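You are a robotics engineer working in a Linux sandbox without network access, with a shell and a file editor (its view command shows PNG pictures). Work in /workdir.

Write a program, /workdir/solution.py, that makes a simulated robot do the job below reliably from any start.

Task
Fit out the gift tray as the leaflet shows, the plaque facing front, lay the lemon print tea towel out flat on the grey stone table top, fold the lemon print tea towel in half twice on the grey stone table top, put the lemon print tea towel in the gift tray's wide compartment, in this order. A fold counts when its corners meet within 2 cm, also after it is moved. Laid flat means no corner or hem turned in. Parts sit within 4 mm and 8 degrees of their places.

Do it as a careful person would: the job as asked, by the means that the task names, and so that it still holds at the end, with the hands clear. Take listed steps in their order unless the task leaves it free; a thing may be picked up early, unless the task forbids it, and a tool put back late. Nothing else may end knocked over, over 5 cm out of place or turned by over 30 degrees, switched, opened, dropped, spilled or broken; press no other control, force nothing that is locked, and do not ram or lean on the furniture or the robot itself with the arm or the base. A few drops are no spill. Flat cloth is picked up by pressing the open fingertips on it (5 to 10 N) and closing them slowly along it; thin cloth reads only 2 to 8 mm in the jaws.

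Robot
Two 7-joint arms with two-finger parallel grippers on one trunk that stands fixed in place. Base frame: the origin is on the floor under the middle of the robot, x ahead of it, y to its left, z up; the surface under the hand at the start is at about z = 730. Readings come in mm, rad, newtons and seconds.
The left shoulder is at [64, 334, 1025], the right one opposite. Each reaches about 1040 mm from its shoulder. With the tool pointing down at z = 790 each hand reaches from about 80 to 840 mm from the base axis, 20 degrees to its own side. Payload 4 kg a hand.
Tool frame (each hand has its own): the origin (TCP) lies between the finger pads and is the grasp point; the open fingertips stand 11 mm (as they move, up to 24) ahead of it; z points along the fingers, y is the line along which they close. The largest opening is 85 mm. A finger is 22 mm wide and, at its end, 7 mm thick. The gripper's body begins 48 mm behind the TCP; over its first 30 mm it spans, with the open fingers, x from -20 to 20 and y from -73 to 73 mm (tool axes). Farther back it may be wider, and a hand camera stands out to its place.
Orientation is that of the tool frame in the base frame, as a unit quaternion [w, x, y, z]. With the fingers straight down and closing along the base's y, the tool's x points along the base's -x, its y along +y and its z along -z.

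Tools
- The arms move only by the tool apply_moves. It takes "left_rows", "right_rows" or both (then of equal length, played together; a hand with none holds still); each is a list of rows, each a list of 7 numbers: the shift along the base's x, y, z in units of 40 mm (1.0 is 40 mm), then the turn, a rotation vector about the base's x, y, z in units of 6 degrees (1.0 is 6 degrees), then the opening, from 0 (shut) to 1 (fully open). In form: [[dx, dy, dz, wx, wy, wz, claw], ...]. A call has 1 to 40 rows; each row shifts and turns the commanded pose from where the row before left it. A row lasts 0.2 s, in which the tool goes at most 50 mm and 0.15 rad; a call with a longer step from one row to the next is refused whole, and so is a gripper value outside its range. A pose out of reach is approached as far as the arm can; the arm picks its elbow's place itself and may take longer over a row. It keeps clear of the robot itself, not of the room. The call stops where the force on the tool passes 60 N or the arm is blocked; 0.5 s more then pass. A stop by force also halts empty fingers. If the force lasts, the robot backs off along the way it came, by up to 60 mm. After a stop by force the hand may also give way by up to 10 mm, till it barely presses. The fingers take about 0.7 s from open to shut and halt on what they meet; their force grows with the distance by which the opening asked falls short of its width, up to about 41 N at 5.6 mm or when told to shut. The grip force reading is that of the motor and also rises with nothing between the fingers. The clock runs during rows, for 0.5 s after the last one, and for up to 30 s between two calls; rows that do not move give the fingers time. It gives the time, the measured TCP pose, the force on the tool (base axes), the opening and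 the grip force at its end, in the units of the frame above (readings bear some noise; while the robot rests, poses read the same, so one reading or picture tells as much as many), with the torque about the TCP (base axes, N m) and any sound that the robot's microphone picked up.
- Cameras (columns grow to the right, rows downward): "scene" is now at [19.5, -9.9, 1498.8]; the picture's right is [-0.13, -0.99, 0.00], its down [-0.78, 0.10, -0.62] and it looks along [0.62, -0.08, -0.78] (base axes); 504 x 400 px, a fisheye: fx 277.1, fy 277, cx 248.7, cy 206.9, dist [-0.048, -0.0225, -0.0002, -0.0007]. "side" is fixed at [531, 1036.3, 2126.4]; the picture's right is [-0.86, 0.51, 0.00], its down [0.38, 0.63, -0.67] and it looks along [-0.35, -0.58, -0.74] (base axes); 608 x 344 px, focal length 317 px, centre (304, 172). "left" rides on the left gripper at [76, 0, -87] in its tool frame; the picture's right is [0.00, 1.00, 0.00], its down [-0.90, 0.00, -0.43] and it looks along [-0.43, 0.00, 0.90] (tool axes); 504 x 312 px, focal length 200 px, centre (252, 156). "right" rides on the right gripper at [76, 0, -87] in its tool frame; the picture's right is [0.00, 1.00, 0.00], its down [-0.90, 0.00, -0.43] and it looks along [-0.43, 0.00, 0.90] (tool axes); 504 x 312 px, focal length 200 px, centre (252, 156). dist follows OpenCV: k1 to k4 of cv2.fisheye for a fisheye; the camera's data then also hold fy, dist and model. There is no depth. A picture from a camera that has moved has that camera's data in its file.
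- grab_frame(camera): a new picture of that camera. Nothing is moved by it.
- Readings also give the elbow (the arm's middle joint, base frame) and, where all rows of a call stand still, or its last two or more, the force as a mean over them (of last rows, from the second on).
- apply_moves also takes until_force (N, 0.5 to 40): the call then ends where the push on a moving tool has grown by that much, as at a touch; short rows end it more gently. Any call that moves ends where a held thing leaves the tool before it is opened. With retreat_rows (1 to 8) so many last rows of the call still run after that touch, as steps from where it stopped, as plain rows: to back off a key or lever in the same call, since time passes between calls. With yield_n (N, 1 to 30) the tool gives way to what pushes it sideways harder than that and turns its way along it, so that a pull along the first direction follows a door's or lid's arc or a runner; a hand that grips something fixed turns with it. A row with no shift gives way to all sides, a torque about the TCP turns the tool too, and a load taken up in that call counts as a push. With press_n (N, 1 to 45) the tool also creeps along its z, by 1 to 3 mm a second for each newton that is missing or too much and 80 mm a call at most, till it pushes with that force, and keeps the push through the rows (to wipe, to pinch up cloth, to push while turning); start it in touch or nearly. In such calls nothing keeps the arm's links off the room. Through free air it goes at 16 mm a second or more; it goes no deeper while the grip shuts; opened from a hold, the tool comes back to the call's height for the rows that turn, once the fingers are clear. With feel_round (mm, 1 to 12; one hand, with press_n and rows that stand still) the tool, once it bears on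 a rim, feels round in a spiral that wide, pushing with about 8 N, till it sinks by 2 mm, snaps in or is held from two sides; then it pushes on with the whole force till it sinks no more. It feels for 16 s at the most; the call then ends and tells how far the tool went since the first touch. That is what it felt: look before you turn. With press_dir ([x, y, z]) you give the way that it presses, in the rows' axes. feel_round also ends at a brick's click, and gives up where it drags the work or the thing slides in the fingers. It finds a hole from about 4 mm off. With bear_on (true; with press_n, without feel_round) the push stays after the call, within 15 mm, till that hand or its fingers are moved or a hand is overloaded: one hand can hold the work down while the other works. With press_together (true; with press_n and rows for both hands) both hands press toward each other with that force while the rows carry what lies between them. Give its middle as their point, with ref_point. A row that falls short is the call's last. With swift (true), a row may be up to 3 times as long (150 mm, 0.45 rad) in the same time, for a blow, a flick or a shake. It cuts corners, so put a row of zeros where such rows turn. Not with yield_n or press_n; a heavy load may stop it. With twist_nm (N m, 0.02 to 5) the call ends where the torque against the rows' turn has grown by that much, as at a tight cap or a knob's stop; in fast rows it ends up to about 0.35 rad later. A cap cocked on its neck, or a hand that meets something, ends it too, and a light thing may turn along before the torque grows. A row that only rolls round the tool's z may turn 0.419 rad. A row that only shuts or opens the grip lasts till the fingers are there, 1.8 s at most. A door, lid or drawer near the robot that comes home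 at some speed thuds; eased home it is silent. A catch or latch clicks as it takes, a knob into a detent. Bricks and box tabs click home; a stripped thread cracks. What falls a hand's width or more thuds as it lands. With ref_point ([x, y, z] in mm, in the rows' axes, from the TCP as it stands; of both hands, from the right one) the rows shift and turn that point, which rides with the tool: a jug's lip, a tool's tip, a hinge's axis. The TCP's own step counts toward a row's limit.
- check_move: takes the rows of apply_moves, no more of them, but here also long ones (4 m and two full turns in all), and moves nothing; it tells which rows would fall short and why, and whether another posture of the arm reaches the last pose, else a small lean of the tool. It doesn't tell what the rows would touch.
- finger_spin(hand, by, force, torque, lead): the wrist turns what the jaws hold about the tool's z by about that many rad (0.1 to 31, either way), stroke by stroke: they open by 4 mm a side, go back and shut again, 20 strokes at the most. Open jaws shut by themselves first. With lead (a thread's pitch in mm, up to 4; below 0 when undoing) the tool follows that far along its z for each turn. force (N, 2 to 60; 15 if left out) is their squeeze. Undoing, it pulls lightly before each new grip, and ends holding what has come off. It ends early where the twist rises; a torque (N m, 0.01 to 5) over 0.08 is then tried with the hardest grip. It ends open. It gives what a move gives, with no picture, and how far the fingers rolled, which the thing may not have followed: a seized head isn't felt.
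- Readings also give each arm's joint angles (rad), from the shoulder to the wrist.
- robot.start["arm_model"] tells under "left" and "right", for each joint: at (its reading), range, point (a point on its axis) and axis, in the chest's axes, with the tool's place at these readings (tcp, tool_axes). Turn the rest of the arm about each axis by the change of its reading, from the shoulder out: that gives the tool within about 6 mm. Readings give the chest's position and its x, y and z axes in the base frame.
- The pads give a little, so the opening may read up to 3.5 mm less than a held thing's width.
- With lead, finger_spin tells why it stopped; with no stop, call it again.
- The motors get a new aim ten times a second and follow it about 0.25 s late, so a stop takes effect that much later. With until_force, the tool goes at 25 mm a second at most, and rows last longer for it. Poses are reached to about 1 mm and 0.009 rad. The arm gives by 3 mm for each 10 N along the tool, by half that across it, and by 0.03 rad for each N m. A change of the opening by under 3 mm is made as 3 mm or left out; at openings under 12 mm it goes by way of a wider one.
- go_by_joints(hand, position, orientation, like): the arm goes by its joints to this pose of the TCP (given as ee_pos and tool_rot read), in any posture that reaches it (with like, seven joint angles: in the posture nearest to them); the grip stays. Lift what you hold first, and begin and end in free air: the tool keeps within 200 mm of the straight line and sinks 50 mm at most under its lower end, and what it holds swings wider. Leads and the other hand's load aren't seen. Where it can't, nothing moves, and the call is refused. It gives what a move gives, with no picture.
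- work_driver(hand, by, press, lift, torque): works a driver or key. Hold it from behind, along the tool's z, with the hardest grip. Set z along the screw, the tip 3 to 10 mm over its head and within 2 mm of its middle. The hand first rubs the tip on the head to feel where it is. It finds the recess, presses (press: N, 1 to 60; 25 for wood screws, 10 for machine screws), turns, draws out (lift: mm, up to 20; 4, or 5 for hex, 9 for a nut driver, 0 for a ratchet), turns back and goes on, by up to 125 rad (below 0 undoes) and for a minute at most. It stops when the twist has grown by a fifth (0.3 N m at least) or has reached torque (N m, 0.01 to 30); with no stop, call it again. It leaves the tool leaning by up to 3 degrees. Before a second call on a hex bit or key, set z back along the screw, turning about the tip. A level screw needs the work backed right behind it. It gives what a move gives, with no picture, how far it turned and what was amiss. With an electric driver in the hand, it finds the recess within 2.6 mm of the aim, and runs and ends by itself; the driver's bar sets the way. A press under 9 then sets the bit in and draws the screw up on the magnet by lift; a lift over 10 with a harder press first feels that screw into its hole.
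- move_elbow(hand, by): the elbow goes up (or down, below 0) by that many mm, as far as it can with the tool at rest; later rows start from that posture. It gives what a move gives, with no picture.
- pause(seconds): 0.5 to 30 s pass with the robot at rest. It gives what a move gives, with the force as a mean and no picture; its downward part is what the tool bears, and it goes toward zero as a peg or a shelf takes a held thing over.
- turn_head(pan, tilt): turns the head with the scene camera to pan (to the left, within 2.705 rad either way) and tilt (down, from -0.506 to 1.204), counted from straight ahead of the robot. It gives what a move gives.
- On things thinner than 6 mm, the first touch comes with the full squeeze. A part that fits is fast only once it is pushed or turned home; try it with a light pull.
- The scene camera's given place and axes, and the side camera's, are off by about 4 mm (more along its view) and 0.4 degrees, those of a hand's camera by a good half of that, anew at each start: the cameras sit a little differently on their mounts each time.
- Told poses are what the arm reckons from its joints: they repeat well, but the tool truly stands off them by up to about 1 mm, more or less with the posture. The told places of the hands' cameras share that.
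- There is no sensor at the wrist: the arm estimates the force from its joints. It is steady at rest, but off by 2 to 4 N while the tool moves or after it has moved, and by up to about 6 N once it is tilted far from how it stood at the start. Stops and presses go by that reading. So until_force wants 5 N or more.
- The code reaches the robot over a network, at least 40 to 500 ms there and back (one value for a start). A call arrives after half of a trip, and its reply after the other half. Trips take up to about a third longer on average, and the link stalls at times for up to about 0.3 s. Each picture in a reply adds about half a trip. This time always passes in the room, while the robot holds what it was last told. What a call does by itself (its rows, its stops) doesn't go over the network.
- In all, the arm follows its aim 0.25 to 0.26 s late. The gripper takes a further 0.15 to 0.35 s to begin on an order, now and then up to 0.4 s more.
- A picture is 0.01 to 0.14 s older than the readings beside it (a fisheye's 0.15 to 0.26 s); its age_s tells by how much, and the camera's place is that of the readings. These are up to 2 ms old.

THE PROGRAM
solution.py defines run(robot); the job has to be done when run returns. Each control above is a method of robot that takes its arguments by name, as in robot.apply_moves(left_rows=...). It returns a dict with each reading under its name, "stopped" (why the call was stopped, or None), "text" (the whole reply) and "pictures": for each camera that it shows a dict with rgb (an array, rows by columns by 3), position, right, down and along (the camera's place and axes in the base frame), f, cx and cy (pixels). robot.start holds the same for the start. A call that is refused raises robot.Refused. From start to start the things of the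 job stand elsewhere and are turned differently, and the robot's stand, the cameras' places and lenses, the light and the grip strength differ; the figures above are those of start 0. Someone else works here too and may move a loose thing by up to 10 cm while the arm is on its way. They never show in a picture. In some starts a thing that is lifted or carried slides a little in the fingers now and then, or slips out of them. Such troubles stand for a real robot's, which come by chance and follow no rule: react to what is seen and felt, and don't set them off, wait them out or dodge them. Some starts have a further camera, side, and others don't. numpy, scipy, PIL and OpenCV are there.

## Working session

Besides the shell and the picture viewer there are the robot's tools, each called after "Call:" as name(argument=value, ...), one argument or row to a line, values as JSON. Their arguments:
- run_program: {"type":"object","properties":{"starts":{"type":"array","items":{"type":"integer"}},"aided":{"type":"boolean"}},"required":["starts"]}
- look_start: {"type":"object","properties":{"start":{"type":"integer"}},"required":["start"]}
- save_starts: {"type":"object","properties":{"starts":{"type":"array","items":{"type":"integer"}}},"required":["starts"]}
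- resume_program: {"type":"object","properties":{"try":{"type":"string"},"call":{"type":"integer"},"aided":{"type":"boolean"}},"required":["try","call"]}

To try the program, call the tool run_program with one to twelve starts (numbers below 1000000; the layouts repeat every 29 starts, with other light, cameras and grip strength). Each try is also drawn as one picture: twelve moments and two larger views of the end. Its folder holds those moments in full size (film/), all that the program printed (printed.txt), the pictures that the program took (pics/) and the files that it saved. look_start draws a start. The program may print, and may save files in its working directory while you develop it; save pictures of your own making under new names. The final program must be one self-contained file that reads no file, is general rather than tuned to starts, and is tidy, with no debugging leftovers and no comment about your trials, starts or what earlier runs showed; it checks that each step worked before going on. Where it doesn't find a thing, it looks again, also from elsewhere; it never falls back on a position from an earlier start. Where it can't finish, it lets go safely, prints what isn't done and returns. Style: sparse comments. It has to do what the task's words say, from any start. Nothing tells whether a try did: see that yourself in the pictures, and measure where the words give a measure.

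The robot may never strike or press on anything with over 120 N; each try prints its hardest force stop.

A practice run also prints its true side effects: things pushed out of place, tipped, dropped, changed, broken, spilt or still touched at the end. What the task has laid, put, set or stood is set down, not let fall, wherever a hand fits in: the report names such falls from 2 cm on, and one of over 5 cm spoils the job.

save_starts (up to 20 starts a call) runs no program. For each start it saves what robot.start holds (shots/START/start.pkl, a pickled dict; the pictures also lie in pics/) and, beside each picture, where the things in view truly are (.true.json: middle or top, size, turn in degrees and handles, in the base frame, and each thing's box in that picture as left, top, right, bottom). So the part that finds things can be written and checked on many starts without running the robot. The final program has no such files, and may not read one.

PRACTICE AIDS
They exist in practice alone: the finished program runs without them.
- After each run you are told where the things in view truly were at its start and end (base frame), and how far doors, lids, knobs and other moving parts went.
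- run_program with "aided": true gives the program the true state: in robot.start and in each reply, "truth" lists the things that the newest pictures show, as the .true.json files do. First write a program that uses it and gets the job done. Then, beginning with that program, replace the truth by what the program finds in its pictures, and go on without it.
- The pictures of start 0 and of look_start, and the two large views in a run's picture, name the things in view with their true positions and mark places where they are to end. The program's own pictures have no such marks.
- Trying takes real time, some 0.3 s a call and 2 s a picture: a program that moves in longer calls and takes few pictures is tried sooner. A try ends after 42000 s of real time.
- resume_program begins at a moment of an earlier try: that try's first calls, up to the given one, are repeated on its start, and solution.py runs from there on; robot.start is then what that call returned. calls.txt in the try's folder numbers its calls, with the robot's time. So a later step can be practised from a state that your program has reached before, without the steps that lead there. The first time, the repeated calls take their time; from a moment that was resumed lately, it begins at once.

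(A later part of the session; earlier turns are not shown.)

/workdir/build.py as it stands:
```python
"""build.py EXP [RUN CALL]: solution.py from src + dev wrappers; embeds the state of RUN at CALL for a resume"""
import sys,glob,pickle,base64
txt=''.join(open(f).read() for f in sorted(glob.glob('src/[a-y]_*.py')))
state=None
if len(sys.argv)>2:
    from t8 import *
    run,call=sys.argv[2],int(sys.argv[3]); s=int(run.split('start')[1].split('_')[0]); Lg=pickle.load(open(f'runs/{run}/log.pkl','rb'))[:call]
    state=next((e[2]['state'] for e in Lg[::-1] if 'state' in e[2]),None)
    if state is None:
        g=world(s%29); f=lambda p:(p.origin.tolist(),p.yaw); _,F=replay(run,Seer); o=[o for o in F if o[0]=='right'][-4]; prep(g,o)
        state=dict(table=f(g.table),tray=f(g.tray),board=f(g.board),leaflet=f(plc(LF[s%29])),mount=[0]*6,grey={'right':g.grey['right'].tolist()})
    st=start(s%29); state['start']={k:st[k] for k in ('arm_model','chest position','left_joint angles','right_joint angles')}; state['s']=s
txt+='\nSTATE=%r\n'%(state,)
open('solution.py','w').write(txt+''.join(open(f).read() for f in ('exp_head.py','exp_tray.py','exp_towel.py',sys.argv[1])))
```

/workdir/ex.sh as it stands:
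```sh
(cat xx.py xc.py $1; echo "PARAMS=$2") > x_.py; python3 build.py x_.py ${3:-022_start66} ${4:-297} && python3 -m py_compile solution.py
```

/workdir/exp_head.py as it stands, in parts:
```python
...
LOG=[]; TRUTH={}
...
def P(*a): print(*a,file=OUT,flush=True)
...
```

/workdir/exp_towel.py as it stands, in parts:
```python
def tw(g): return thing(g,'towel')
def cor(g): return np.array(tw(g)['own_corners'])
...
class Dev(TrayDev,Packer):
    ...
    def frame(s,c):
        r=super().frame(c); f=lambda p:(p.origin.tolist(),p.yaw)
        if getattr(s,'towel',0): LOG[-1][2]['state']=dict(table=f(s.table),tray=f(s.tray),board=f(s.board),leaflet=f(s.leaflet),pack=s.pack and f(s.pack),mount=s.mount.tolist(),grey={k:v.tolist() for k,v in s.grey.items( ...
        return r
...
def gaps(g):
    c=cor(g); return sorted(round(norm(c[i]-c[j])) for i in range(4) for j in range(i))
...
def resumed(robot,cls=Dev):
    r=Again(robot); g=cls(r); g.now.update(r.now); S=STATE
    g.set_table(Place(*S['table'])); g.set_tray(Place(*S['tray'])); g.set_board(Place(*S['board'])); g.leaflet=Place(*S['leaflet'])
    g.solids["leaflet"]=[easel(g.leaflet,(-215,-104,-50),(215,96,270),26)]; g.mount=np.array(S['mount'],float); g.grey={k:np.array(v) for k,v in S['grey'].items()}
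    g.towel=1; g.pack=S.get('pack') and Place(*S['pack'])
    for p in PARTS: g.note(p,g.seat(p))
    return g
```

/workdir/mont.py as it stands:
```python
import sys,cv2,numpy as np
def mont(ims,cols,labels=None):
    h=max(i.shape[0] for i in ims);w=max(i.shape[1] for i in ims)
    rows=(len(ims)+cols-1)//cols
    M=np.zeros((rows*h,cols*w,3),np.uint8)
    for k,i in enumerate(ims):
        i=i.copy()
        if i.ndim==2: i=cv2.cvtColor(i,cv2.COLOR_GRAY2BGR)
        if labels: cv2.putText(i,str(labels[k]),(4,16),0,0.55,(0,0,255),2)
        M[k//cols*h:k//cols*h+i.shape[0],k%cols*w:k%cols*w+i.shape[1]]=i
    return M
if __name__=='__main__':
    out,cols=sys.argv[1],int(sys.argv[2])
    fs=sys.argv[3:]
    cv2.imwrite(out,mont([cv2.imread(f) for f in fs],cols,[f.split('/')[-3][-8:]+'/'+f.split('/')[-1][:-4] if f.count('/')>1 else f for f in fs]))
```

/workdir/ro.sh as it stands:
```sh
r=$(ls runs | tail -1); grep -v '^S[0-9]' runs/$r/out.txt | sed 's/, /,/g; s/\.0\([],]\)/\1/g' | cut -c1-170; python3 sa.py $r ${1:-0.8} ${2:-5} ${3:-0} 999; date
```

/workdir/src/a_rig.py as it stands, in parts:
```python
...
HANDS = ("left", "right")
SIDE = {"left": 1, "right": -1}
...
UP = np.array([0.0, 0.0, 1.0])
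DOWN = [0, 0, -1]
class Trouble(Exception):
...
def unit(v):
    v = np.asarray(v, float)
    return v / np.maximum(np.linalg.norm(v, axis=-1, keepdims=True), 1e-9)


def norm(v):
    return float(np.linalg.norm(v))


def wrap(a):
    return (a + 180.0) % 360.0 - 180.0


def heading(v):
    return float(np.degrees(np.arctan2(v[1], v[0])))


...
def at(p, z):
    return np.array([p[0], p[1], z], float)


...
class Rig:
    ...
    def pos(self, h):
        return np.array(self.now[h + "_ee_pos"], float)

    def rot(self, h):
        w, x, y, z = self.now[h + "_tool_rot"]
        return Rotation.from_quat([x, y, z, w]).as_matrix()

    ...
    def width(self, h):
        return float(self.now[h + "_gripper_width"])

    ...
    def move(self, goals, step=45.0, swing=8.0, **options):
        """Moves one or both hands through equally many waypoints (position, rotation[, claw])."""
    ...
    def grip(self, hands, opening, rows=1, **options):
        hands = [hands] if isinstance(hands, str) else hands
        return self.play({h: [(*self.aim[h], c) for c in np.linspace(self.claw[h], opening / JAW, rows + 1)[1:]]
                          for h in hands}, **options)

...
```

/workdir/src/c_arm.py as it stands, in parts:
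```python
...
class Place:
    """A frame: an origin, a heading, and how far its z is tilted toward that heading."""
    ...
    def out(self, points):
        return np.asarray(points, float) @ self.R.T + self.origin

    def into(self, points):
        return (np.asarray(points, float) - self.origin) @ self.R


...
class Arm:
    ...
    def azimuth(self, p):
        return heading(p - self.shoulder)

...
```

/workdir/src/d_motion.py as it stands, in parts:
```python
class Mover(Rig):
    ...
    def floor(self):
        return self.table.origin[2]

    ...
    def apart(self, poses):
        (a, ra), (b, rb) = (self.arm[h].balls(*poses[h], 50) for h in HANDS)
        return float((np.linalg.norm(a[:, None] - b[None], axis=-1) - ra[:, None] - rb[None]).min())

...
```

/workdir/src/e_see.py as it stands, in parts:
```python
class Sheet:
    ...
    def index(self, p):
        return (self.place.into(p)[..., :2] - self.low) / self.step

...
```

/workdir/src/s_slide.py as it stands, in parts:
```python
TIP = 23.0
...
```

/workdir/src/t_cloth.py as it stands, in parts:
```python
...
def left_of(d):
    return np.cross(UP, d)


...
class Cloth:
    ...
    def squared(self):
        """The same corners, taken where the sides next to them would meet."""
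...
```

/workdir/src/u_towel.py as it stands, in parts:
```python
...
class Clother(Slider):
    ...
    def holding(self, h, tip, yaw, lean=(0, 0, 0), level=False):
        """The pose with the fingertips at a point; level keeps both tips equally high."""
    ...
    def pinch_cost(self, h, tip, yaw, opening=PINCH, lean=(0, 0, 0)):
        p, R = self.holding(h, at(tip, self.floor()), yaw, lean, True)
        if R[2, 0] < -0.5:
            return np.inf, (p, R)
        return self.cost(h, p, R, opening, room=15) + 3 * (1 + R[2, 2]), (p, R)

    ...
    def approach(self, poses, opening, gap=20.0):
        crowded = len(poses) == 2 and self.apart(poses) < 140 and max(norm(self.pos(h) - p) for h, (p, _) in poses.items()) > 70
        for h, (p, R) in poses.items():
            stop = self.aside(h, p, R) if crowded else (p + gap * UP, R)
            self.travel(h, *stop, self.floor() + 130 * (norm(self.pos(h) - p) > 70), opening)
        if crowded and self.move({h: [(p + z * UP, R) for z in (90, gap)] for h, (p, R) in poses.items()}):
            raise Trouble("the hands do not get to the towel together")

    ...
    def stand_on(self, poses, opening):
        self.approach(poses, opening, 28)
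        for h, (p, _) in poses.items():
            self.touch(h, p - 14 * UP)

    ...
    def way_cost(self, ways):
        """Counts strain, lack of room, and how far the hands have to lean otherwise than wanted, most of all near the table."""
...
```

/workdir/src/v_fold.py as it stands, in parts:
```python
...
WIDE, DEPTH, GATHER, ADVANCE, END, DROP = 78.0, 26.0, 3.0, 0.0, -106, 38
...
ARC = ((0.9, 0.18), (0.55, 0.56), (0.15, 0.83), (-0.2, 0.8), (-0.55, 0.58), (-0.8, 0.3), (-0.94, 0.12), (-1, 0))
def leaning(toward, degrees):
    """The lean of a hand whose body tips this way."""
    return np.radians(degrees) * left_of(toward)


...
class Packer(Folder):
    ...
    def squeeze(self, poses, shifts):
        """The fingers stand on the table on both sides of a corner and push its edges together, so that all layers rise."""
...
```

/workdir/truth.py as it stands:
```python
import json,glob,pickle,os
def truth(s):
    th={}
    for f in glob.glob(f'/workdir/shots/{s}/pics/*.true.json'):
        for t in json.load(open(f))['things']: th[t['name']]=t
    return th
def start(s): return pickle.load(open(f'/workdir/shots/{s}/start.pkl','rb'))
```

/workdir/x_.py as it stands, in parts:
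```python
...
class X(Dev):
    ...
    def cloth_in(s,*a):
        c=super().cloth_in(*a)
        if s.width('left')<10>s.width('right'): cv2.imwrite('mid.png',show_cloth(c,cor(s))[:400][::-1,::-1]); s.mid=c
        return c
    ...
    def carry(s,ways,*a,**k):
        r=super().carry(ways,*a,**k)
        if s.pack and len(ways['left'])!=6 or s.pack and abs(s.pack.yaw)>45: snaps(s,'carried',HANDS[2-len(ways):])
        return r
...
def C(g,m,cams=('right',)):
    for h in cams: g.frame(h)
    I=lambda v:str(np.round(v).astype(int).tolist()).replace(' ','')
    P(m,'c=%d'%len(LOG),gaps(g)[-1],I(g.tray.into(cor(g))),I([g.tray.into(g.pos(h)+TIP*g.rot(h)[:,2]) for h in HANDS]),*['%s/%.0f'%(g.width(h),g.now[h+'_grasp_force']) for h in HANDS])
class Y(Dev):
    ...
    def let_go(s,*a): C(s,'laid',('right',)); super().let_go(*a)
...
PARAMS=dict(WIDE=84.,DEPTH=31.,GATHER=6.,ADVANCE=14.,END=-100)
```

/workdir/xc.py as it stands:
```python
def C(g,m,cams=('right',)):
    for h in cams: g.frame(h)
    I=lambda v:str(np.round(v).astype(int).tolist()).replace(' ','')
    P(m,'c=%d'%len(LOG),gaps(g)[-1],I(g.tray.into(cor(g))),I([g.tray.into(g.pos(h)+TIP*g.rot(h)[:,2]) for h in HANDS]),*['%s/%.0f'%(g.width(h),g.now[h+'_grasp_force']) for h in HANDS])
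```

```bash
cd /workdir; cat t34.py; python3 t34.py 049_start66 200 | cut -c1-150 | sed -n 20,75p; python3 -c "
import pickle
L=pickle.load(open('runs/049_start66/log.pkl','rb'))
print([o for e in L[60:90] for o in e[2].get('truth') or [] if 'towel' in o['name']][-1])"
```

```text
"""t34.py RUN [first]: true towel corners at each grab, in the frame of the first fold"""
from lib import *
run=sys.argv[1]; Lg=pickle.load(open(f'runs/{run}/log.pkl','rb')); F=None
for i,e in enumerate(Lg):
    if e[0]!='grab_frame': continue
    st=e[2].get('state')
    if F is None and st and st.get('pack'): F=Place(*st['pack'])
    t=[o for o in e[2].get('truth') or [] if 'towel' in o['name']]
    if F is None or not t or i+1>int((sys.argv+[9999])[2]): continue
    tips=[]
    for h in HANDS:
        w,x,y,z=e[2][h+'_tool_rot'] if h+'_tool_rot' in e[2] else Lg[i-1][2].get(h+'_tool_rot',[1,0,0,0])
        p=e[2].get(h+'_ee_pos') or Lg[i-1][2].get(h+'_ee_pos',[0,0,0])
        q=F.into(np.array(p)+23*Rotation.from_quat([x,y,z,w]).as_matrix()[:,2]); tips.append(q.round().astype(int).tolist() if q[2]<100 else '')
    print(i+1,str(F.into(np.array(t[0]['own_corners'])).round().astype(int).tolist()).replace(', ',','),str(F.into(np.array(t[0]['corners']))[:,:2].round().astype(int).tolist()).replace(', ',','),*tips)
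102 [[-112,-102,16],[-128,-124,53],[-114,-108,9],[-112,-104,16]] [[-112,-102],[-135,-238],[87,-256],[92,-137]] [61, -243, 10] [-112, -230, 12]
110 [[-112,-102,16],[-127,-120,54],[-114,-108,9],[-112,-104,15]] [[-112,-102],[-139,-236],[83,-275],[92,-137]]  
112 [[-112,-102,16],[-127,-120,54],[-114,-108,9],[-112,-104,15]] [[-112,-102],[-139,-236],[83,-275],[92,-137]]  
122 [[-112,-53,20],[-123,-71,59],[-114,-62,9],[-112,-55,17]] [[-112,-53],[-112,-175],[93,-188],[90,-64]]  
125 [[-112,-53,20],[-123,-71,59],[-114,-62,9],[-112,-55,17]] [[-112,-53],[-112,-175],[93,-188],[90,-64]]  
127 [[-112,-53,20],[-123,-71,59],[-114,-62,9],[-112,-55,17]] [[-112,-53],[-112,-175],[93,-188],[90,-64]]  
129 [[-112,-53,20],[-123,-71,59],[-114,-62,9],[-112,-55,17]] [[-112,-53],[-112,-175],[93,-188],[90,-64]]  
131 [[-112,-53,20],[-123,-71,59],[-114,-62,9],[-112,-55,17]] [[-112,-53],[-112,-175],[93,-188],[90,-64]]  
{'name': 'lemon print tea towel', 'centre': [430.0, 16.0, 734.0], 'corners': [[312.0, 69.0, 734.0], [344.0, -90.0, 731.0], [563.0, -36.0, 739.0], [529.0, 115.0, 736.0]], 'top_z': 760.0, 'own_corners': [[312.0, 69.0, 734.0], [304.0, 51.0, 738.0], [314.0, 64.0, 731.0], [310.0, 65.0, 733.0]], 'lies_open': 0.27}
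```

```bash
cd /workdir; python3 t34.py 049_start66 90 | cut -c1-150; grep -v '^S[0-9]' runs/049_start66/out.txt | head -22 | cut -c1-160; for r in 046 047 048; do echo $r; python3 t34.py ${r}_start66 75 | cut -c1-150 | tail -12; done
```

```text
33 [[-125,-156,2],[-120,-158,1],[-119,156,1],[-123,159,4]] [[-123,159],[-125,-156],[94,-156],[99,156]]  
39 [[-118,-162,2],[-114,-164,1],[-116,150,1],[-120,152,4]] [[-120,152],[-118,-162],[68,-154],[104,151]] [67, -138, 4] [13, -179, 53]
41 [[-120,-161,2],[-116,-162,1],[-116,151,1],[-119,154,4]] [[-119,154],[-120,-161],[50,-147],[104,151]] [53, -120, 53] [13, -179, 53]
48 [[-116,-156,29],[-130,-153,15],[-116,152,1],[-119,155,4]] [[-119,155],[-130,-153],[85,-158],[103,150]] [67, -132, 56] [-102, -135, 11]
52 [[-116,-156,29],[-130,-153,15],[-116,152,1],[-119,154,4]] [[-119,154],[-130,-153],[85,-158],[103,150]]  [-102, -135, 11]
56 [[-116,-156,29],[-130,-153,15],[-115,152,1],[-118,153,4]] [[-118,153],[-130,-153],[92,-127],[106,146]] [67, -125, 3] [-102, -135, 12]
58 [[-107,123,78],[-122,112,74],[-115,152,1],[-118,153,4]] [[-118,153],[-122,0],[102,-8],[107,146]] [79, 99, 43] [-94, 108, 56]
59 [[-107,122,77],[-122,112,74],[-115,152,1],[-118,153,4]] [[-118,153],[-122,0],[102,-8],[107,146]] [-435, 162, -707] [-435, 162, -707]
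61 [[-111,141,38],[-127,131,35],[-112,155,1],[-116,157,4]] [[-116,157],[-127,-2],[97,-10],[108,141]] [71, 104, 10] [-98, 126, 15]
62 [[-111,141,38],[-127,131,35],[-112,155,1],[-116,157,4]] [[-116,157],[-127,-2],[97,-10],[108,141]] [-435, 162, -707] [-435, 162, -707]
64 [[-110,142,38],[-123,133,30],[-112,154,1],[-116,156,4]] [[-116,156],[-126,-2],[99,-11],[109,142]] [72, 97, 14] [-98, 117, 19]
72 [[-115,159,4],[-127,143,8],[-114,154,1],[-118,156,3]] [[-115,159],[-120,-3],[106,0],[107,155]]  
74 [[-115,159,4],[-127,143,8],[-114,154,1],[-118,156,3]] [[-115,159],[-120,-3],[106,0],[107,155]]  
86 [[-115,159,4],[-127,143,8],[-114,154,1],[-118,156,3]] [[-115,159],[-120,-3],[106,0],[107,155]]  
89 [[-115,159,4],[-127,143,8],[-114,154,1],[-118,156,3]] [[-115,159],[-120,-3],[106,0],[107,155]]  
   smooth 24 430
   pinch right 2.8/9 left 2.8/7
FOLD1 True [227, 320, 228, 317] 0.99 [6, 6, 312, 314, 315, 317]  14.0 c=33
   edge c=39 [5, 5, 312, 313, 314, 316] 3.2/13 46.0/0
   carried c=41 [4, 5, 312, 313, 315, 316] 2.8/11 46.0/0
   traced c=48 [5, 20, 305, 308, 309, 312] 29.6/0 2.4/42
   edge c=56 [4, 20, 305, 307, 309, 310] 6.0/15 2.4/42
   carried c=62 [5, 19, 38, 40, 42, 44] 5.6/42 2.4/42
   opened c=64 [5, 18, 35, 37, 37, 39] 26.0/0 25.6/0
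   held [36, 23] s [21, 191] 219 slid [[-8.0, -9.0], [59.0, -7.0]]
FOLD2 True [232, 161, 233, 162] 0.98 [5, 5, 6, 16, 18, 20] [[-78.0, -108.0, 4.0], [-62.0, -120.0, 8.0], [-73.0, -107.0, 1.0], [-74.0, -111.0, 3.0]] 30.0 c=72
   slid tray seen [0.7, 0.0, -0.1] 214 4 F 4 
FOLD2 True [232, 161, 233, 162] 0.98 [5, 5, 6, 16, 18, 20]  30.0 c=89
   edge c=97 [5, 5, 6, 32, 33, 37] 7.6/31 6.0/21
   carried c=100 [4, 7, 10, 45, 45, 48] 4.4/42 2.4/41
   opened c=102 [2, 8, 9, 45, 46, 49] 27.2/0 26.4/0
TRAY False [2, 7, 9, 45, 45, 48] [[-179.0, -107.0, 16.0], [-158.0, -119.0, 54.0], [-173.0, -108.0, 9.0], [-177.0, -107.0, 15.0]] 54.0 moved [74.7, -14.5, -7.6] 
   slid tray seen [2.0, -0.5, 0.1] 68 9 F 8 
FOLD2 True [232, 161, 233, 162] 0.98 [4, 11, 14, 44, 46, 52]  59.0 c=131
en(*a,**k); s.n+=1; s.last=c; s.im=show_cloth(c,cor(s)); s.save()
  File "solution.py", line 1813, in cloth_seen
    raise Trouble("the towel is not found")
046
39 [[-112,-166,2],[-109,-167,1],[-107,148,1],[-109,149,4]] [[-109,149],[-112,-166],[53,-139],[115,138]] [53, -120, 54] [11, -178, 49]
46 [[-114,-159,30],[-113,-157,27],[-109,147,1],[-110,149,4]] [[-110,149],[-114,-159],[82,-153],[113,138]] [66, -131, 56] [-104, -134, 8]
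50 [[-114,-159,30],[-113,-157,27],[-109,146,1],[-110,149,4]] [[-110,149],[-114,-159],[83,-154],[113,138]]  [-104, -134, 8]
54 [[-114,-159,30],[-113,-157,27],[-109,146,1],[-110,149,4]] [[-110,149],[-114,-159],[91,-116],[113,137]] [64, -121, 4] [-104, -134, 9]
56 [[-105,117,78],[-105,116,78],[-114,146,1],[-116,148,4]] [[-116,148],[-118,1],[105,-14],[108,142]] [89, 90, 42] [-94, 100, 50]
57 [[-104,116,78],[-105,116,78],[-114,146,1],[-116,148,4]] [[-116,148],[-118,1],[105,-14],[109,142]] [-435, 162, -707] [-435, 162, -707]
59 [[-103,135,40],[-104,134,40],[-116,142,1],[-118,143,3]] [[-118,143],[-119,5],[109,-9],[108,147]] [91, 106, 9] [-93, 119, 13]
60 [[-103,135,40],[-104,134,40],[-116,142,1],[-118,143,3]] [[-118,143],[-119,5],[109,-9],[108,147]] [-435, 162, -707] [-435, 162, -707]
69 [[-112,157,3],[-110,151,11],[-120,142,1],[-122,143,4]] [[-112,157],[-96,3],[131,37],[98,191]]  
71 [[-112,157,3],[-110,151,11],[-120,142,1],[-122,143,4]] [[-112,157],[-96,3],[131,37],[98,191]]  
73 [[-112,157,3],[-110,151,11],[-120,142,1],[-122,143,4]] [[-112,157],[-96,3],[131,37],[98,191]]  
75 [[-112,157,3],[-110,151,11],[-120,142,1],[-122,143,4]] [[-112,157],[-96,3],[131,37],[98,191]]  
047
32 [[-124,-156,4],[-120,-157,1],[-120,157,1],[-123,159,4]] [[-123,159],[-124,-156],[95,-155],[99,157]]  
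34 [[-124,-156,4],[-120,-157,1],[-120,157,1],[-123,159,4]] [[-123,159],[-124,-156],[95,-155],[99,157]]  
42 [[-118,-162,4],[-115,-161,1],[-118,151,1],[-120,154,4]] [[-120,154],[-118,-162],[70,-157],[103,153]] [68, -138, 4] [11, -178, 49]
44 [[-119,-161,4],[-116,-161,1],[-118,151,1],[-120,154,4]] [[-120,154],[-119,-161],[46,-147],[103,153]] [52, -120, 53] [11, -178, 49]
51 [[-125,-153,24],[-130,-150,19],[-116,154,1],[-120,157,4]] [[-120,157],[-130,-150],[85,-158],[103,150]] [66, -131, 55] [-105, -134, 8]
55 [[-125,-153,24],[-130,-150,19],[-116,154,1],[-120,156,4]] [[-120,156],[-130,-150],[85,-158],[102,150]]  [-105, -134, 8]
59 [[-125,-153,26],[-130,-150,21],[-114,152,1],[-116,154,4]] [[-116,154],[-130,-150],[89,-127],[106,144]] [69, -125, 4] [-105, -134, 9]
61 [[-116,127,76],[-122,125,74],[-113,153,1],[-116,155,4]] [[-116,155],[-128,11],[100,-2],[106,145]] [80, 102, 42] [-97, 113, 56]
62 [[-117,126,76],[-122,125,73],[-113,153,1],[-116,155,4]] [[-116,155],[-128,11],[100,-2],[106,145]] [-435, 162, -707] [-435, 162, -707]
64 [[-119,140,36],[-125,139,34],[-113,156,1],[-115,158,4]] [[-115,158],[-132,8],[98,-3],[108,143]] [77, 113, 9] [-100, 127, 16]
65 [[-119,140,36],[-125,139,34],[-113,156,1],[-115,158,4]] [[-115,158],[-132,8],[98,-3],[108,143]] [-435, 162, -707] [-435, 162, -707]
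74 [[-118,162,4],[-122,151,9],[-111,156,1],[-114,158,3]] [[-118,162],[-116,3],[113,14],[110,164]]  
048
34 [[-125,-153,3],[-121,-157,1],[-121,158,1],[-123,162,4]] [[-123,162],[-121,-157],[94,-154],[98,157]]  
36 [[-125,-153,3],[-121,-157,1],[-121,158,1],[-123,162,4]] [[-123,162],[-121,-157],[94,-154],[98,157]]  
44 [[-119,-157,3],[-116,-161,1],[-121,152,1],[-123,156,4]] [[-123,156],[-116,-161],[72,-156],[100,154]] [66, -136, 3] [12, -175, 54]
46 [[-120,-162,3],[-117,-165,1],[-117,151,1],[-118,154,4]] [[-118,154],[-117,-165],[52,-137],[105,147]] [51, -118, 54] [12, -175, 53]
53 [[-106,-152,27],[-118,-152,26],[-117,144,1],[-119,148,4]] [[-119,148],[-118,-152],[97,-164],[105,147]] [65, -129, 55] [-102, -133, 10]
57 [[-106,-152,27],[-118,-152,26],[-117,144,1],[-119,148,4]] [[-119,148],[-118,-152],[97,-164],[105,147]]  [-102, -133, 10]
61 [[-107,-152,27],[-118,-152,26],[-112,143,1],[-113,145,4]] [[-113,145],[-118,-152],[103,-129],[110,141]] [84, -127, 5] [-102, -133, 11]
63 [[-113,108,73],[-124,108,76],[-113,148,1],[-114,151,4]] [[-114,151],[-122,-6],[105,-6],[109,145]] [84, 96, 43] [-107, 95, 53]
64 [[-112,109,74],[-124,109,77],[-113,148,1],[-114,151,4]] [[-114,151],[-122,-6],[105,-6],[109,145]] [-435, 162, -707] [-435, 162, -707]
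66 [[-101,120,36],[-112,119,39],[-116,145,1],[-116,147,4]] [[-116,147],[-123,-11],[103,-13],[105,141]] [83, 102, 9] [-96, 106, 16]
67 [[-101,120,36],[-112,119,39],[-116,145,1],[-116,147,4]] [[-116,147],[-123,-11],[103,-13],[105,141]] [-435, 162, -707] [-435, 162, -707]
69 [[-100,124,38],[-111,120,40],[-116,145,1],[-117,147,4]] [[-117,147],[-126,-8],[102,-14],[105,141]] [85, 95, 14] [-96, 98, 19]
```

```bash
cd /workdir; python3 sa.py 049_start66 0.8 4 30 72; cat sa.py
```

```text
"""sa.py RUN scale cols [first [last]]: all grabbed pictures of a run"""
from lib import *
run=sys.argv[1]; L=pickle.load(open(f'runs/{run}/log.pkl','rb'))
fs=[f for f in sorted(glob.glob(f'runs/{run}/pics/*.png')) if not os.path.basename(f).startswith('000')]
idx=[i+1 for i,e in enumerate(L) if e[0]=='grab_frame']; fs=fs[-len(idx):]; k=float(sys.argv[2])
lo,hi=(int(sys.argv[4]) if len(sys.argv)>4 else 0),(int(sys.argv[5]) if len(sys.argv)>5 else 9999)
sel=[(f,c) for f,c in zip(fs,idx) if lo<=c<=hi]
cv2.imwrite('v/b.png',mont([cv2.resize(cv2.imread(f)[20:260,72:432],None,fx=k,fy=k,interpolation=cv2.INTER_AREA) for f,c in sel],int(sys.argv[3]),[f'{c} {f[-9:-4]}' for f,c in sel]))
```

View /workdir/v/b.png

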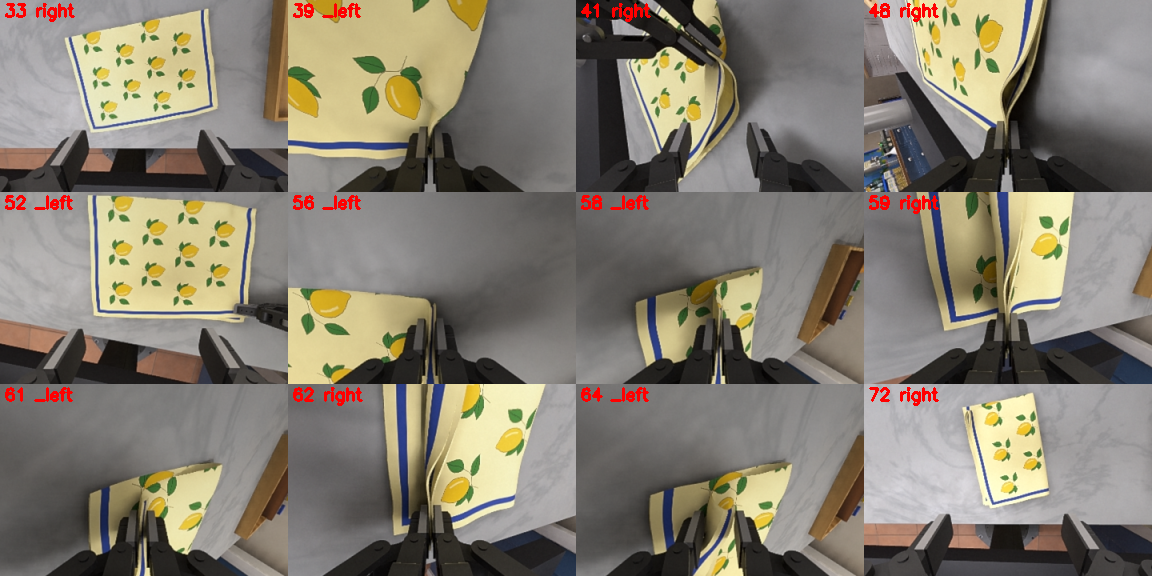

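```bash
cd /workdir; ls runs/046_start66; ls -d src_bak*; python3 - <<'E'
from lib import *
for run,lo,hi in (('046_start66',34,47),('047_start66',40,52),('049_start66',37,49)):
    Lg=pickle.load(open(f'runs/{run}/log.pkl','rb')); F=None
    for e in Lg:
        st=e[2].get('state')
        if F is None and st and st.get('pack'): F=Place(*st['pack'])
    print(run)
    for i in range(lo,hi):
        e=Lg[i]
        if e[0]!='apply_moves': continue
        o=[]
        for h in HANDS:
            w,x,y,z=e[2][h+'_tool_rot']; R=Rotation.from_quat([x,y,z,w]).as_matrix()
            o+=[h[0],len(e[1].get(h+'_rows',[])),F.into(np.array(e[2][h+'_ee_pos'])+23*R[:,2]).round().astype(int).tolist(),e[2][h+'_gripper_width']]
        print(i+1,*o)
E
```

```text
calls.txt
cloth_01.png
cloth_02.png
cloth_03.png
cloth_04.png
cloth_05.png
cloth_06.png
film
film.png
log.pkl
mid.png
out.txt
pics
printed.txt
solution.py
src_bak014
src_bak021
src_bak034
src_bak042
src_bak049
046_start66
35 l 1 [83, -137, 1] 43.6 r 0 [11, -178, 49] 46.4
36 l 13 [68, -138, 4] 3.6 r 0 [11, -178, 49] 46.4
38 l 5 [53, -120, 54] 3.6 r 0 [11, -178, 49] 46.4
40 l 0 [54, -120, 54] 3.6 r 9 [38, -116, 21] 46.4
41 l 8 [67, -131, 7] 3.6 r 8 [-8, -125, 18] 34.0
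42 l 0 [66, -131, 7] 3.6 r 10 [-103, -125, 18] 34.0
43 l 0 [66, -131, 7] 3.6 r 8 [-104, -134, 8] 2.8
44 l 2 [66, -132, 6] 29.6 r 0 [-104, -134, 8] 2.8
45 l 3 [66, -131, 56] 29.6 r 0 [-104, -134, 8] 2.8
47 l 16 [-75, 55, 197] 85.2 r 0 [-104, -134, 8] 2.8
047_start66
41 l 13 [68, -138, 4] 4.4 r 0 [11, -178, 49] 46.0
43 l 5 [52, -120, 53] 2.8 r 0 [11, -178, 49] 46.0
45 l 0 [53, -119, 53] 2.8 r 9 [38, -115, 21] 46.0
46 l 8 [68, -130, 6] 2.8 r 8 [-8, -125, 18] 33.6
47 l 0 [66, -131, 5] 2.8 r 10 [-105, -125, 17] 33.6
48 l 0 [66, -131, 6] 2.8 r 8 [-105, -134, 7] 2.8
49 l 2 [66, -131, 6] 29.6 r 0 [-105, -134, 7] 2.8
50 l 3 [66, -131, 55] 29.6 r 0 [-105, -134, 8] 2.8
52 l 16 [-76, 54, 196] 85.2 r 0 [-105, -134, 8] 2.8
049_start66
38 l 13 [67, -138, 4] 3.2 r 0 [13, -179, 53] 46.0
40 l 5 [53, -120, 53] 2.8 r 0 [13, -179, 53] 46.0
42 l 0 [54, -120, 53] 2.8 r 9 [40, -117, 24] 46.0
43 l 8 [69, -132, 8] 2.8 r 8 [-6, -125, 20] 34.0
44 l 0 [66, -132, 6] 2.8 r 10 [-102, -126, 21] 34.0
45 l 0 [66, -132, 6] 2.8 r 8 [-102, -135, 11] 2.4
46 l 2 [66, -132, 6] 29.6 r 0 [-102, -135, 11] 2.4
47 l 3 [67, -132, 56] 29.6 r 0 [-102, -135, 11] 2.4
49 l 16 [-76, 55, 197] 85.2 r 0 [-102, -135, 11] 2.4
```

```bash
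cd /workdir; cat > x17.py <<'E'
@guarded
def run(robot):
    g=resumed(robot); g.frame('right'); h='right'; C(g,'begin',())
    for z,back in PARAMS:
        c=cor(g); B=c[1]; want=at(c[2]-B,0); want=unit(want)*16*back
        spot=at(B+38*unit([0.83,-0.55,0]),g.floor()); yaw=g.arm[h].azimuth(spot)
        p,R=g.holding(h,spot,yaw)
        if z<0:
            g.stand_on({h:(p,R)},0); g.move({h:[g.aim[h],(g.aim[h][0]+want,R)]},step=4,press_n=-z,press_dir=DOWN)
        else:
            g.approach({h:(p,R)},0,28); g.move({h:[(p+z*UP,R),(p+z*UP+want,R)]},step=5)
        P('   at',L(g.pos(h)[2]+TIP*g.rot(h)[2,2]-g.floor()),g.now[h+'_contact_force'],L(g.tray.R.T@want))
        g.move({h:[(g.aim[h][0]+50*UP,None)]},step=25); C(g,'z%s'%z)
E
./ex.sh x17.py "[(4.5,1),(3,1),(-3,1)]" 049_start66 89
```

```text
(no output)
```

Call:
resume_program(
  try="049_start66",
  call=366,
  aided=true,
)

```text
start 66: the program ran to its end; ended at 771 s after 15 calls; force stops 0; side effects: none; picture: runs/060_start66/film.png
truly, at the start (base frame, mm): wooden gift tray middle [508.0, -489.0, 748.0], turned -85.0 degrees; tray divider middle [437.0, 225.0, 761.0], turned -87.0 degrees; blue gift cup middle [381.0, 287.0, 764.0], turned -87.0 degrees; yellow gift cup middle [433.0, 340.0, 764.0], turned -87.0 degrees; green gift cup middle [362.0, 355.0, 764.0], turned -169.0 degrees; citrus candle middle [491.0, 320.0, 764.0], turned -92.0 degrees; gift plaque middle [554.0, 319.0, 768.0], turned -87.0 degrees; lemon print tea towel middle [445.0, -79.0, 749.0], its own corners [[531.0, -48.0, 731.0], [384.0, 27.0, 731.0], [411.0, -221.0, 731.0], [568.0, -87.0, 736.0]], 30% lying open; grey stone table top top [663.0, -63.0, 730.0], turned 92.0 degrees; gift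 tray's wide compartment top [504.0, -444.0, 736.0], turned -85.0 degrees; cup board middle [433.0, 285.0, 740.0], turned -87.0 degrees
truly, at the end (base frame, mm): wooden gift tray middle [487.0, -284.0, 748.0], turned -81.0 degrees; tray divider middle [495.0, -339.0, 759.0], turned -81.0 degrees; blue gift cup middle [406.0, -399.0, 764.0], turned 135.0 degrees; yellow gift cup middle [463.0, -390.0, 764.0], turned -166.0 degrees; green gift cup middle [520.0, -381.0, 764.0], turned 16.0 degrees; citrus candle middle [577.0, -373.0, 765.0], turned 136.0 degrees; gift plaque middle [617.0, -367.0, 768.0], turned -81.0 degrees; lemon print tea towel middle [448.0, 33.0, 734.0], its own corners [[343.0, 111.0, 734.0], [332.0, 93.0, 738.0], [344.0, 105.0, 731.0], [340.0, 106.0, 733.0]], 27% lying open; grey stone table top top [663.0, -63.0, 730.0], turned 92.0 degrees; gift tray's wide compartment top [480.0, -238.0, 736.0], turned -81.0 degrees
```

```bash
cd /workdir; ./ro.sh 1 4
```

```text
begin c=1 20 [[-377,-120,4],[-361,-131,8],[-372,-119,1],[-374,-123,3]] [[-613,150,300],[-315,-69,255]] 85.2/0 85.2/0
   at 5.8 [-1.3,-1.9,4.5] [-11.1,11.5,0]
z4.5 c=5 22 [[-390,-108,4],[-372,-120,9],[-385,-108,1],[-385,-112,3]] [[-613,150,300],[-346,-92,54]] 85.2/0 0.0/31
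   at 5.3 [-1.3,-3,8] [-11.5,11.1,0]
z3 c=9 21 [[-402,-97,4],[-386,-110,9],[-397,-96,1],[-399,-101,3]] [[-613,150,300],[-358,-81,53]] 85.2/0 0.0/30
   at 6.1 [-0.8,-2.6,2.9] [-10,12.5,0]
z-3 c=14 21 [[-414,-83,4],[-398,-97,8],[-408,-83,1],[-410,-87,3]] [[-613,150,300],[-370,-70,56]] 85.2/0 0.0/31
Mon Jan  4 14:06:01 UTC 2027
```

```bash
cd /workdir; cat > x18.py <<'E'
def K(g,m,cams=HANDS):
    for h in cams: g.frame(h)
    I=lambda v:str(np.round(v).astype(int).tolist()).replace(' ','')
    P(m,'c=%d'%len(LOG),gaps(g)[:2],gaps(g)[-1],I(g.fr.into(cor(g))),I([g.fr.into(g.pos(h)+TIP*g.rot(h)[:,2]) for h in HANDS]),*['%s'%(g.width(h)) for h in HANDS])
class Y(Dev):
    def sfold(self,cloth):
        a,b,c,d=cloth.squared(); along=unit(c-d); way=-left_of(along)
        inward={h:unit(way-SIDE[h]*along) for h in HANDS}
        spots={"right":d+DEPTH*inward["right"],"left":c+DEPTH*inward["left"]}
        shifts={h:-SIDE[h]*GATHER*along for h in HANDS}
        self.fr=fr=Place(at(np.mean(list(spots.values()),0),self.floor()),heading(way))
        path=[(5,30),(20,150),(0,290),(-60,335),(-62,335),(-60,318),(-15,276),(131,143),(155,129),(112,125),(63,94),(28,58),(8,36),(LAST,LOW)]
        options=[]
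        for sides in product((0,180),repeat=2):
            yaws={h:heading(inward[h])+side for h,side in zip(HANDS,sides)}
            ways={h:[(fr.out([ahead,0,z])+at(spots[h]+shifts[h]-fr.origin,0),yaws[h],np.zeros(3)) for ahead,z in path] for h in HANDS}
            poses={h:self.pinch_cost(h,spots[h],yaws[h],WIDE)[1] for h in spots}
            gap=self.apart({h:(p+shifts[h],R) for h,(p,R) in poses.items()})
            twist=sum(abs(wrap(yaws[h]-self.arm[h].azimuth(spots[h]))) for h in HANDS)
            options.append((self.way_cost(ways)+twist/400+3*max(0,1-gap/30),poses,ways)); P(sides,L(options[-1][0]),L(gap))
        cost,poses,ways=min(options,key=lambda o:o[0]); K(self,'begin',())
        self.squeeze(poses,shifts); K(self,'shut')
        for lo,hi,st in ((0,5,24),(5,9,20),(9,11,20),(11,12,20),(12,14,15)):
            self.carry({h:w[lo:hi] for h,w in ways.items()},st); K(self,'at%d'%hi,HANDS+('side',)*(hi<10)*0)
        self.let_go(HANDS,44)
@guarded
def run(robot):
    globals().update(PARAMS)
    g=resumed(robot,Y); cloth=g.cloth_in([g.frame('right')])
    g.sfold(cloth); K(g,'free'); P(tw(g)['top_z']-730)
E
./ex.sh x18.py "dict(DEPTH=24,GATHER=3,LAST=0,LOW=22)" 049_start66 33
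```

```text
(no output)
```

Call:
resume_program(
  try="049_start66",
  call=310,
  aided=true,
)

```text
start 66: the program ran to its end; ended at 746 s after 29 calls; force stops 0; side effects: none; picture: runs/061_start66/film.png
truly, at the start (base frame, mm): wooden gift tray middle [508.0, -489.0, 748.0], turned -85.0 degrees; tray divider middle [437.0, 225.0, 761.0], turned -87.0 degrees; blue gift cup middle [381.0, 287.0, 764.0], turned -87.0 degrees; yellow gift cup middle [433.0, 340.0, 764.0], turned -87.0 degrees; green gift cup middle [362.0, 355.0, 764.0], turned -169.0 degrees; citrus candle middle [491.0, 320.0, 764.0], turned -92.0 degrees; gift plaque middle [554.0, 319.0, 768.0], turned -87.0 degrees; lemon print tea towel middle [445.0, -79.0, 749.0], its own corners [[531.0, -48.0, 731.0], [384.0, 27.0, 731.0], [411.0, -221.0, 731.0], [568.0, -87.0, 736.0]], 30% lying open; grey stone table top top [663.0, -63.0, 730.0], turned 92.0 degrees; gift tray's wide compartment top [504.0, -444.0, 736.0], turned -85.0 degrees; cup board middle [433.0, 285.0, 740.0], turned -87.0 degrees
truly, at the end (base frame, mm): wooden gift tray middle [504.0, -493.0, 748.0], turned -85.0 degrees; tray divider middle [508.0, -547.0, 759.0], turned -85.0 degrees; green gift cup middle [531.0, -592.0, 764.0], turned 15.0 degrees; lemon print tea towel middle [437.0, 6.0, 735.0], its own corners [[319.0, 33.0, 731.0], [327.0, 61.0, 731.0], [312.0, 60.0, 732.0], [315.0, 66.0, 733.0]], 27% lying open; grey stone table top top [663.0, -63.0, 730.0], turned 92.0 degrees; gift tray's wide compartment top [500.0, -447.0, 736.0], turned -85.0 degrees
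```

```bash
cd /workdir; ./ro.sh 0.9 4 2
```

```text
(0,0) 0.9 29.4
(0,180) 0.8 63.1
(180,0) 0.8 63.1
(180,180) 0.8 65.0
begin c=1 [6,6] 317 [[298,-112,2],[301,-107,1],[-13,-106,1],[-16,-111,4]] [[-232,183,296],[130,-49,254]] 85.2 85.2
shut c=9 [11,12] 301 [[290,-118,2],[298,-109,1],[-2,-99,10],[1,-95,0]] [[-1,94,1],[2,-94,1]] 3.2 3.2
at5 c=12 [10,13] 283 [[-42,-98,67],[-43,-87,60],[-65,-99,342],[-63,-94,333]] [[-62,94,334],[-62,-94,334]] 3.2 3.2
at9 c=15 [11,29] 204 [[22,-103,1],[-3,-89,3],[151,-97,136],[154,-93,126]] [[155,93,128],[155,-93,127]] 3.2 3.2
at11 c=18 [10,29] 117 [[22,-103,1],[-3,-89,3],[59,-98,101],[62,-94,92]] [[63,93,93],[63,-94,92]] 3.2 3.2
at12 c=21 [11,29] 69 [[22,-103,1],[-3,-89,3],[25,-98,66],[26,-94,56]] [[28,94,57],[28,-94,56]] 3.2 3.2
at14 c=24 [11,18] 38 [[20,-104,1],[-4,-89,3],[-3,-98,30],[-1,-94,20]] [[0,93,21],[0,-93,21]] 3.2 3.2
free c=28 [7,13] 33 [[20,-104,1],[-5,-90,1],[-8,-105,2],[-13,-100,3]] [[0,94,112],[1,-94,111]] 44.4 44.4
24.0
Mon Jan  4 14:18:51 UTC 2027
```

View /workdir/v/b.png

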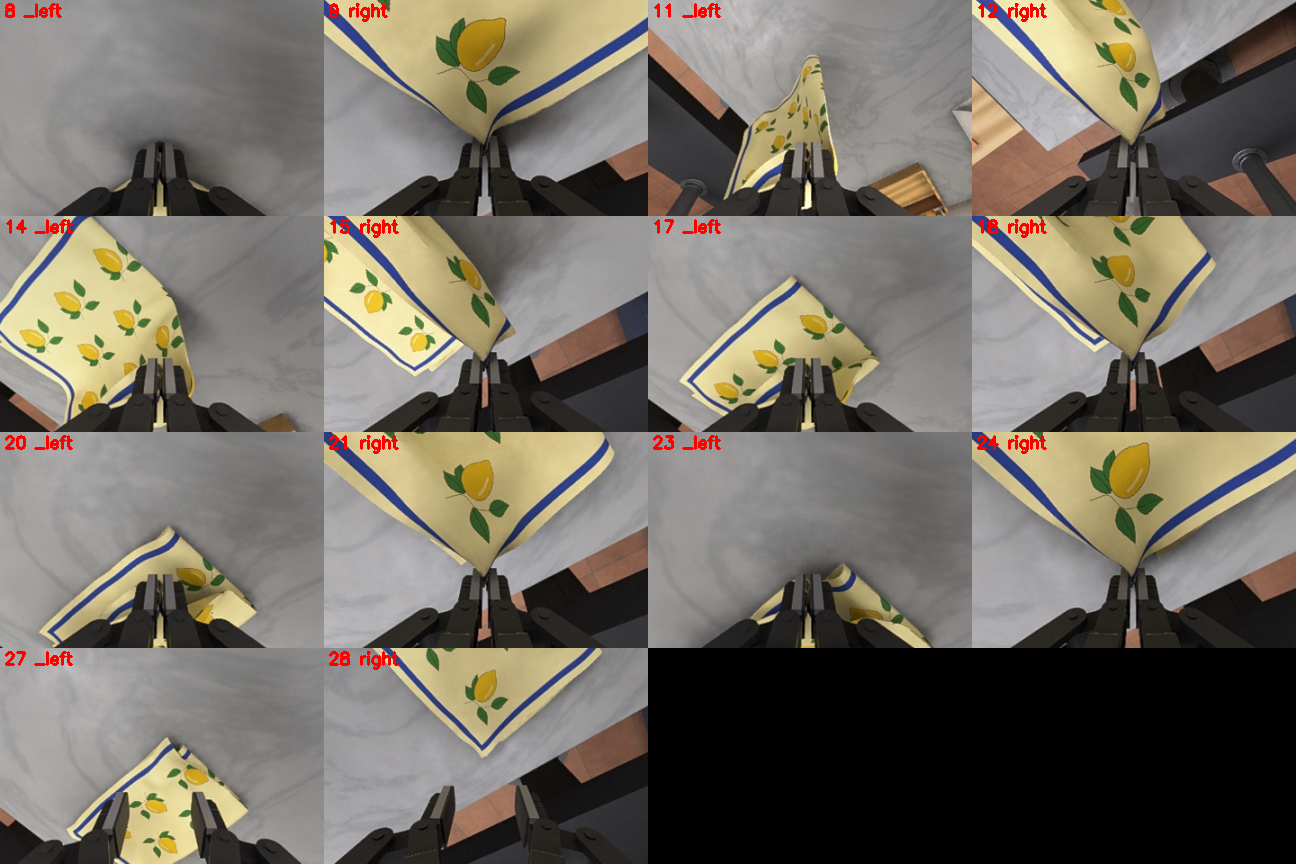

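```bash
cd /workdir; python3 - <<'E'
t=open('x18.py').read()
head=t[:t.index('class Y')]
open('x19.py','w').write(head+'''class Y(Dev):
    def sfold(self,cloth):
        a,b,c,d=cloth.squared(); along=unit(b-a); way=left_of(along)
        inward={h:unit(way-SIDE[h]*along) for h in HANDS}
        spots={"right":a+DEPTH*inward["right"],"left":b+DEPTH*inward["left"]}
        shifts={h:-SIDE[h]*GATHER*along for h in HANDS}
        self.fr=fr=Place(at((c+d)/2,self.floor()),heading(way))
        span={"right":d-a,"left":c-b}
        options=[]
        for sides in product((0,180),repeat=2):
            yaws={h:heading(inward[h])+side for h,side in zip(HANDS,sides)}
            ways={}
            for h in HANDS:
                p0=at(spots[h]+shifts[h],self.floor()); p1=p0+span[h]-(DEPTH*0.707+LAST)*way; r=norm(p1-p0)/2
                ways[h]=[((p0+p1)/2+x*(p0-p1)/2+(r*z+LOW)*UP,yaws[h],leaning(way,np.interp(x,(-0.8,0.2),(LEAN,0)))) for x,z in ARC]
            poses={h:self.pinch_cost(h,spots[h],yaws[h],WIDE)[1] for h in spots}
            gap=self.apart({h:(p+shifts[h],R) for h,(p,R) in poses.items()})
            twist=sum(abs(wrap(yaws[h]-self.arm[h].azimuth(spots[h]))) for h in HANDS)
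            options.append((self.way_cost(ways)+twist/400+3*max(0,1-gap/30),poses,ways)); P(sides,L(options[-1][0]),L(gap))
        cost,poses,ways=min(options,key=lambda o:o[0]); K(self,'begin',())
        if cost==np.inf: raise Trouble('x')
        self.squeeze(poses,shifts); K(self,'shut',())
        for lo,hi,st in ((0,5,20),(5,6,20),(6,8,15)):
            self.carry({h:w[lo:hi] for h,w in ways.items()},st); K(self,'at%d'%hi)
        self.grip(HANDS,60,rows=3); K(self,'open')
        self.move({h:[(p+x*way+z*UP,R) for x,z in ((15,3),(45,10),(55,70))] for h,(p,R) in self.aim.items()},step=15)
@guarded
def run(robot):
    globals().update(PARAMS)
    g=resumed(robot,Y); cloth=g.cloth_in([g.frame('right')])
    g.sfold(cloth); K(g,'free'); P(tw(g)['top_z']-730)
''')
E
./ex.sh x19.py "dict(DEPTH=24,GATHER=3,LAST=35,LOW=20,LEAN=30)" 049_start66 33
```

```text
(no output)
```

Call:
resume_program(
  try="049_start66",
  call=310,
  aided=true,
)

```text
start 66: the program ran to its end; ended at 743 s after 24 calls; force stops 0; side effects: none; picture: runs/062_start66/film.png
truly, at the start (base frame, mm): wooden gift tray middle [508.0, -489.0, 748.0], turned -85.0 degrees; tray divider middle [437.0, 225.0, 761.0], turned -87.0 degrees; blue gift cup middle [381.0, 287.0, 764.0], turned -87.0 degrees; yellow gift cup middle [433.0, 340.0, 764.0], turned -87.0 degrees; green gift cup middle [362.0, 355.0, 764.0], turned -169.0 degrees; citrus candle middle [491.0, 320.0, 764.0], turned -92.0 degrees; gift plaque middle [554.0, 319.0, 768.0], turned -87.0 degrees; lemon print tea towel middle [445.0, -79.0, 749.0], its own corners [[531.0, -48.0, 731.0], [384.0, 27.0, 731.0], [411.0, -221.0, 731.0], [568.0, -87.0, 736.0]], 30% lying open; grey stone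 table top top [663.0, -63.0, 730.0], turned 92.0 degrees; gift tray's wide compartment top [504.0, -444.0, 736.0], turned -85.0 degrees; cup board middle [433.0, 285.0, 740.0], turned -87.0 degrees
truly, at the end (base frame, mm): wooden gift tray middle [504.0, -493.0, 748.0], turned -85.0 degrees; tray divider middle [508.0, -547.0, 759.0], turned -85.0 degrees; blue gift cup middle [416.0, -602.0, 764.0], turned 128.0 degrees; yellow gift cup middle [473.0, -596.0, 764.0], turned -172.0 degrees; green gift cup middle [531.0, -592.0, 764.0], turned 15.0 degrees; citrus candle middle [589.0, -587.0, 765.0], turned 137.0 degrees; gift plaque middle [628.0, -583.0, 768.0], turned -85.0 degrees; lemon print tea towel middle [423.0, 36.0, 735.0], its own corners [[298.0, 120.0, 731.0], [306.0, 101.0, 737.0], [308.0, 48.0, 731.0], [304.0, 47.0, 735.0]], 30% lying open; grey stone table top top [663.0, -63.0, 730.0], turned 92.0 degrees; gift tray's wide compartment top [500.0, -447.0, 736.0], turned -85.0 degrees; post board middle [598.0, 275.0, 464.0], turned -88.0 degrees; cup board middle [888.0, 299.0, 740.0], turned -88.0 degrees
```

```bash
cd /workdir; ./ro.sh 0.9 4 2
```

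```text
(0,0) 7.0 -8.7
(0,180) inf 36.8
(180,0) 0.4 51.7
(180,180) 1.2 52.8
begin c=1 [6,6] 317 [[-316,109,2],[-318,104,1],[-4,106,1],[-1,111,4]] [[217,-181,296],[-148,47,254]] 85.2 85.2
shut c=8 [5,8] 289 [[-308,96,5],[-303,92,1],[-19,110,1],[-19,114,4]] [[-301,-94,2],[-304,93,1]] 3.6 3.6
at5 c=11 [5,8] 127 [[-98,98,101],[-94,94,96],[-20,109,1],[-19,113,4]] [[-94,-94,97],[-95,94,96]] 3.6 3.6
at6 c=14 [5,8] 78 [[-63,99,65],[-60,94,59],[-20,109,1],[-19,113,4]] [[-61,-93,59],[-62,94,58]] 3.6 3.6
at8 c=17 [6,8] 32 [[-38,99,25],[-35,95,19],[-21,111,1],[-21,115,6]] [[-34,-95,19],[-36,94,19]] 3.6 3.6
open c=20 [6,21] 73 [[52,105,1],[31,102,7],[-21,111,1],[-21,115,5]] [[-34,-95,19],[-36,94,19]] 60.4 60.4
free c=23 [6,21] 73 [[52,105,1],[31,102,7],[-21,111,1],[-21,115,5]] [[22,-95,88],[20,94,90]] 60.4 60.8
33.0
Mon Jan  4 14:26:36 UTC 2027
```

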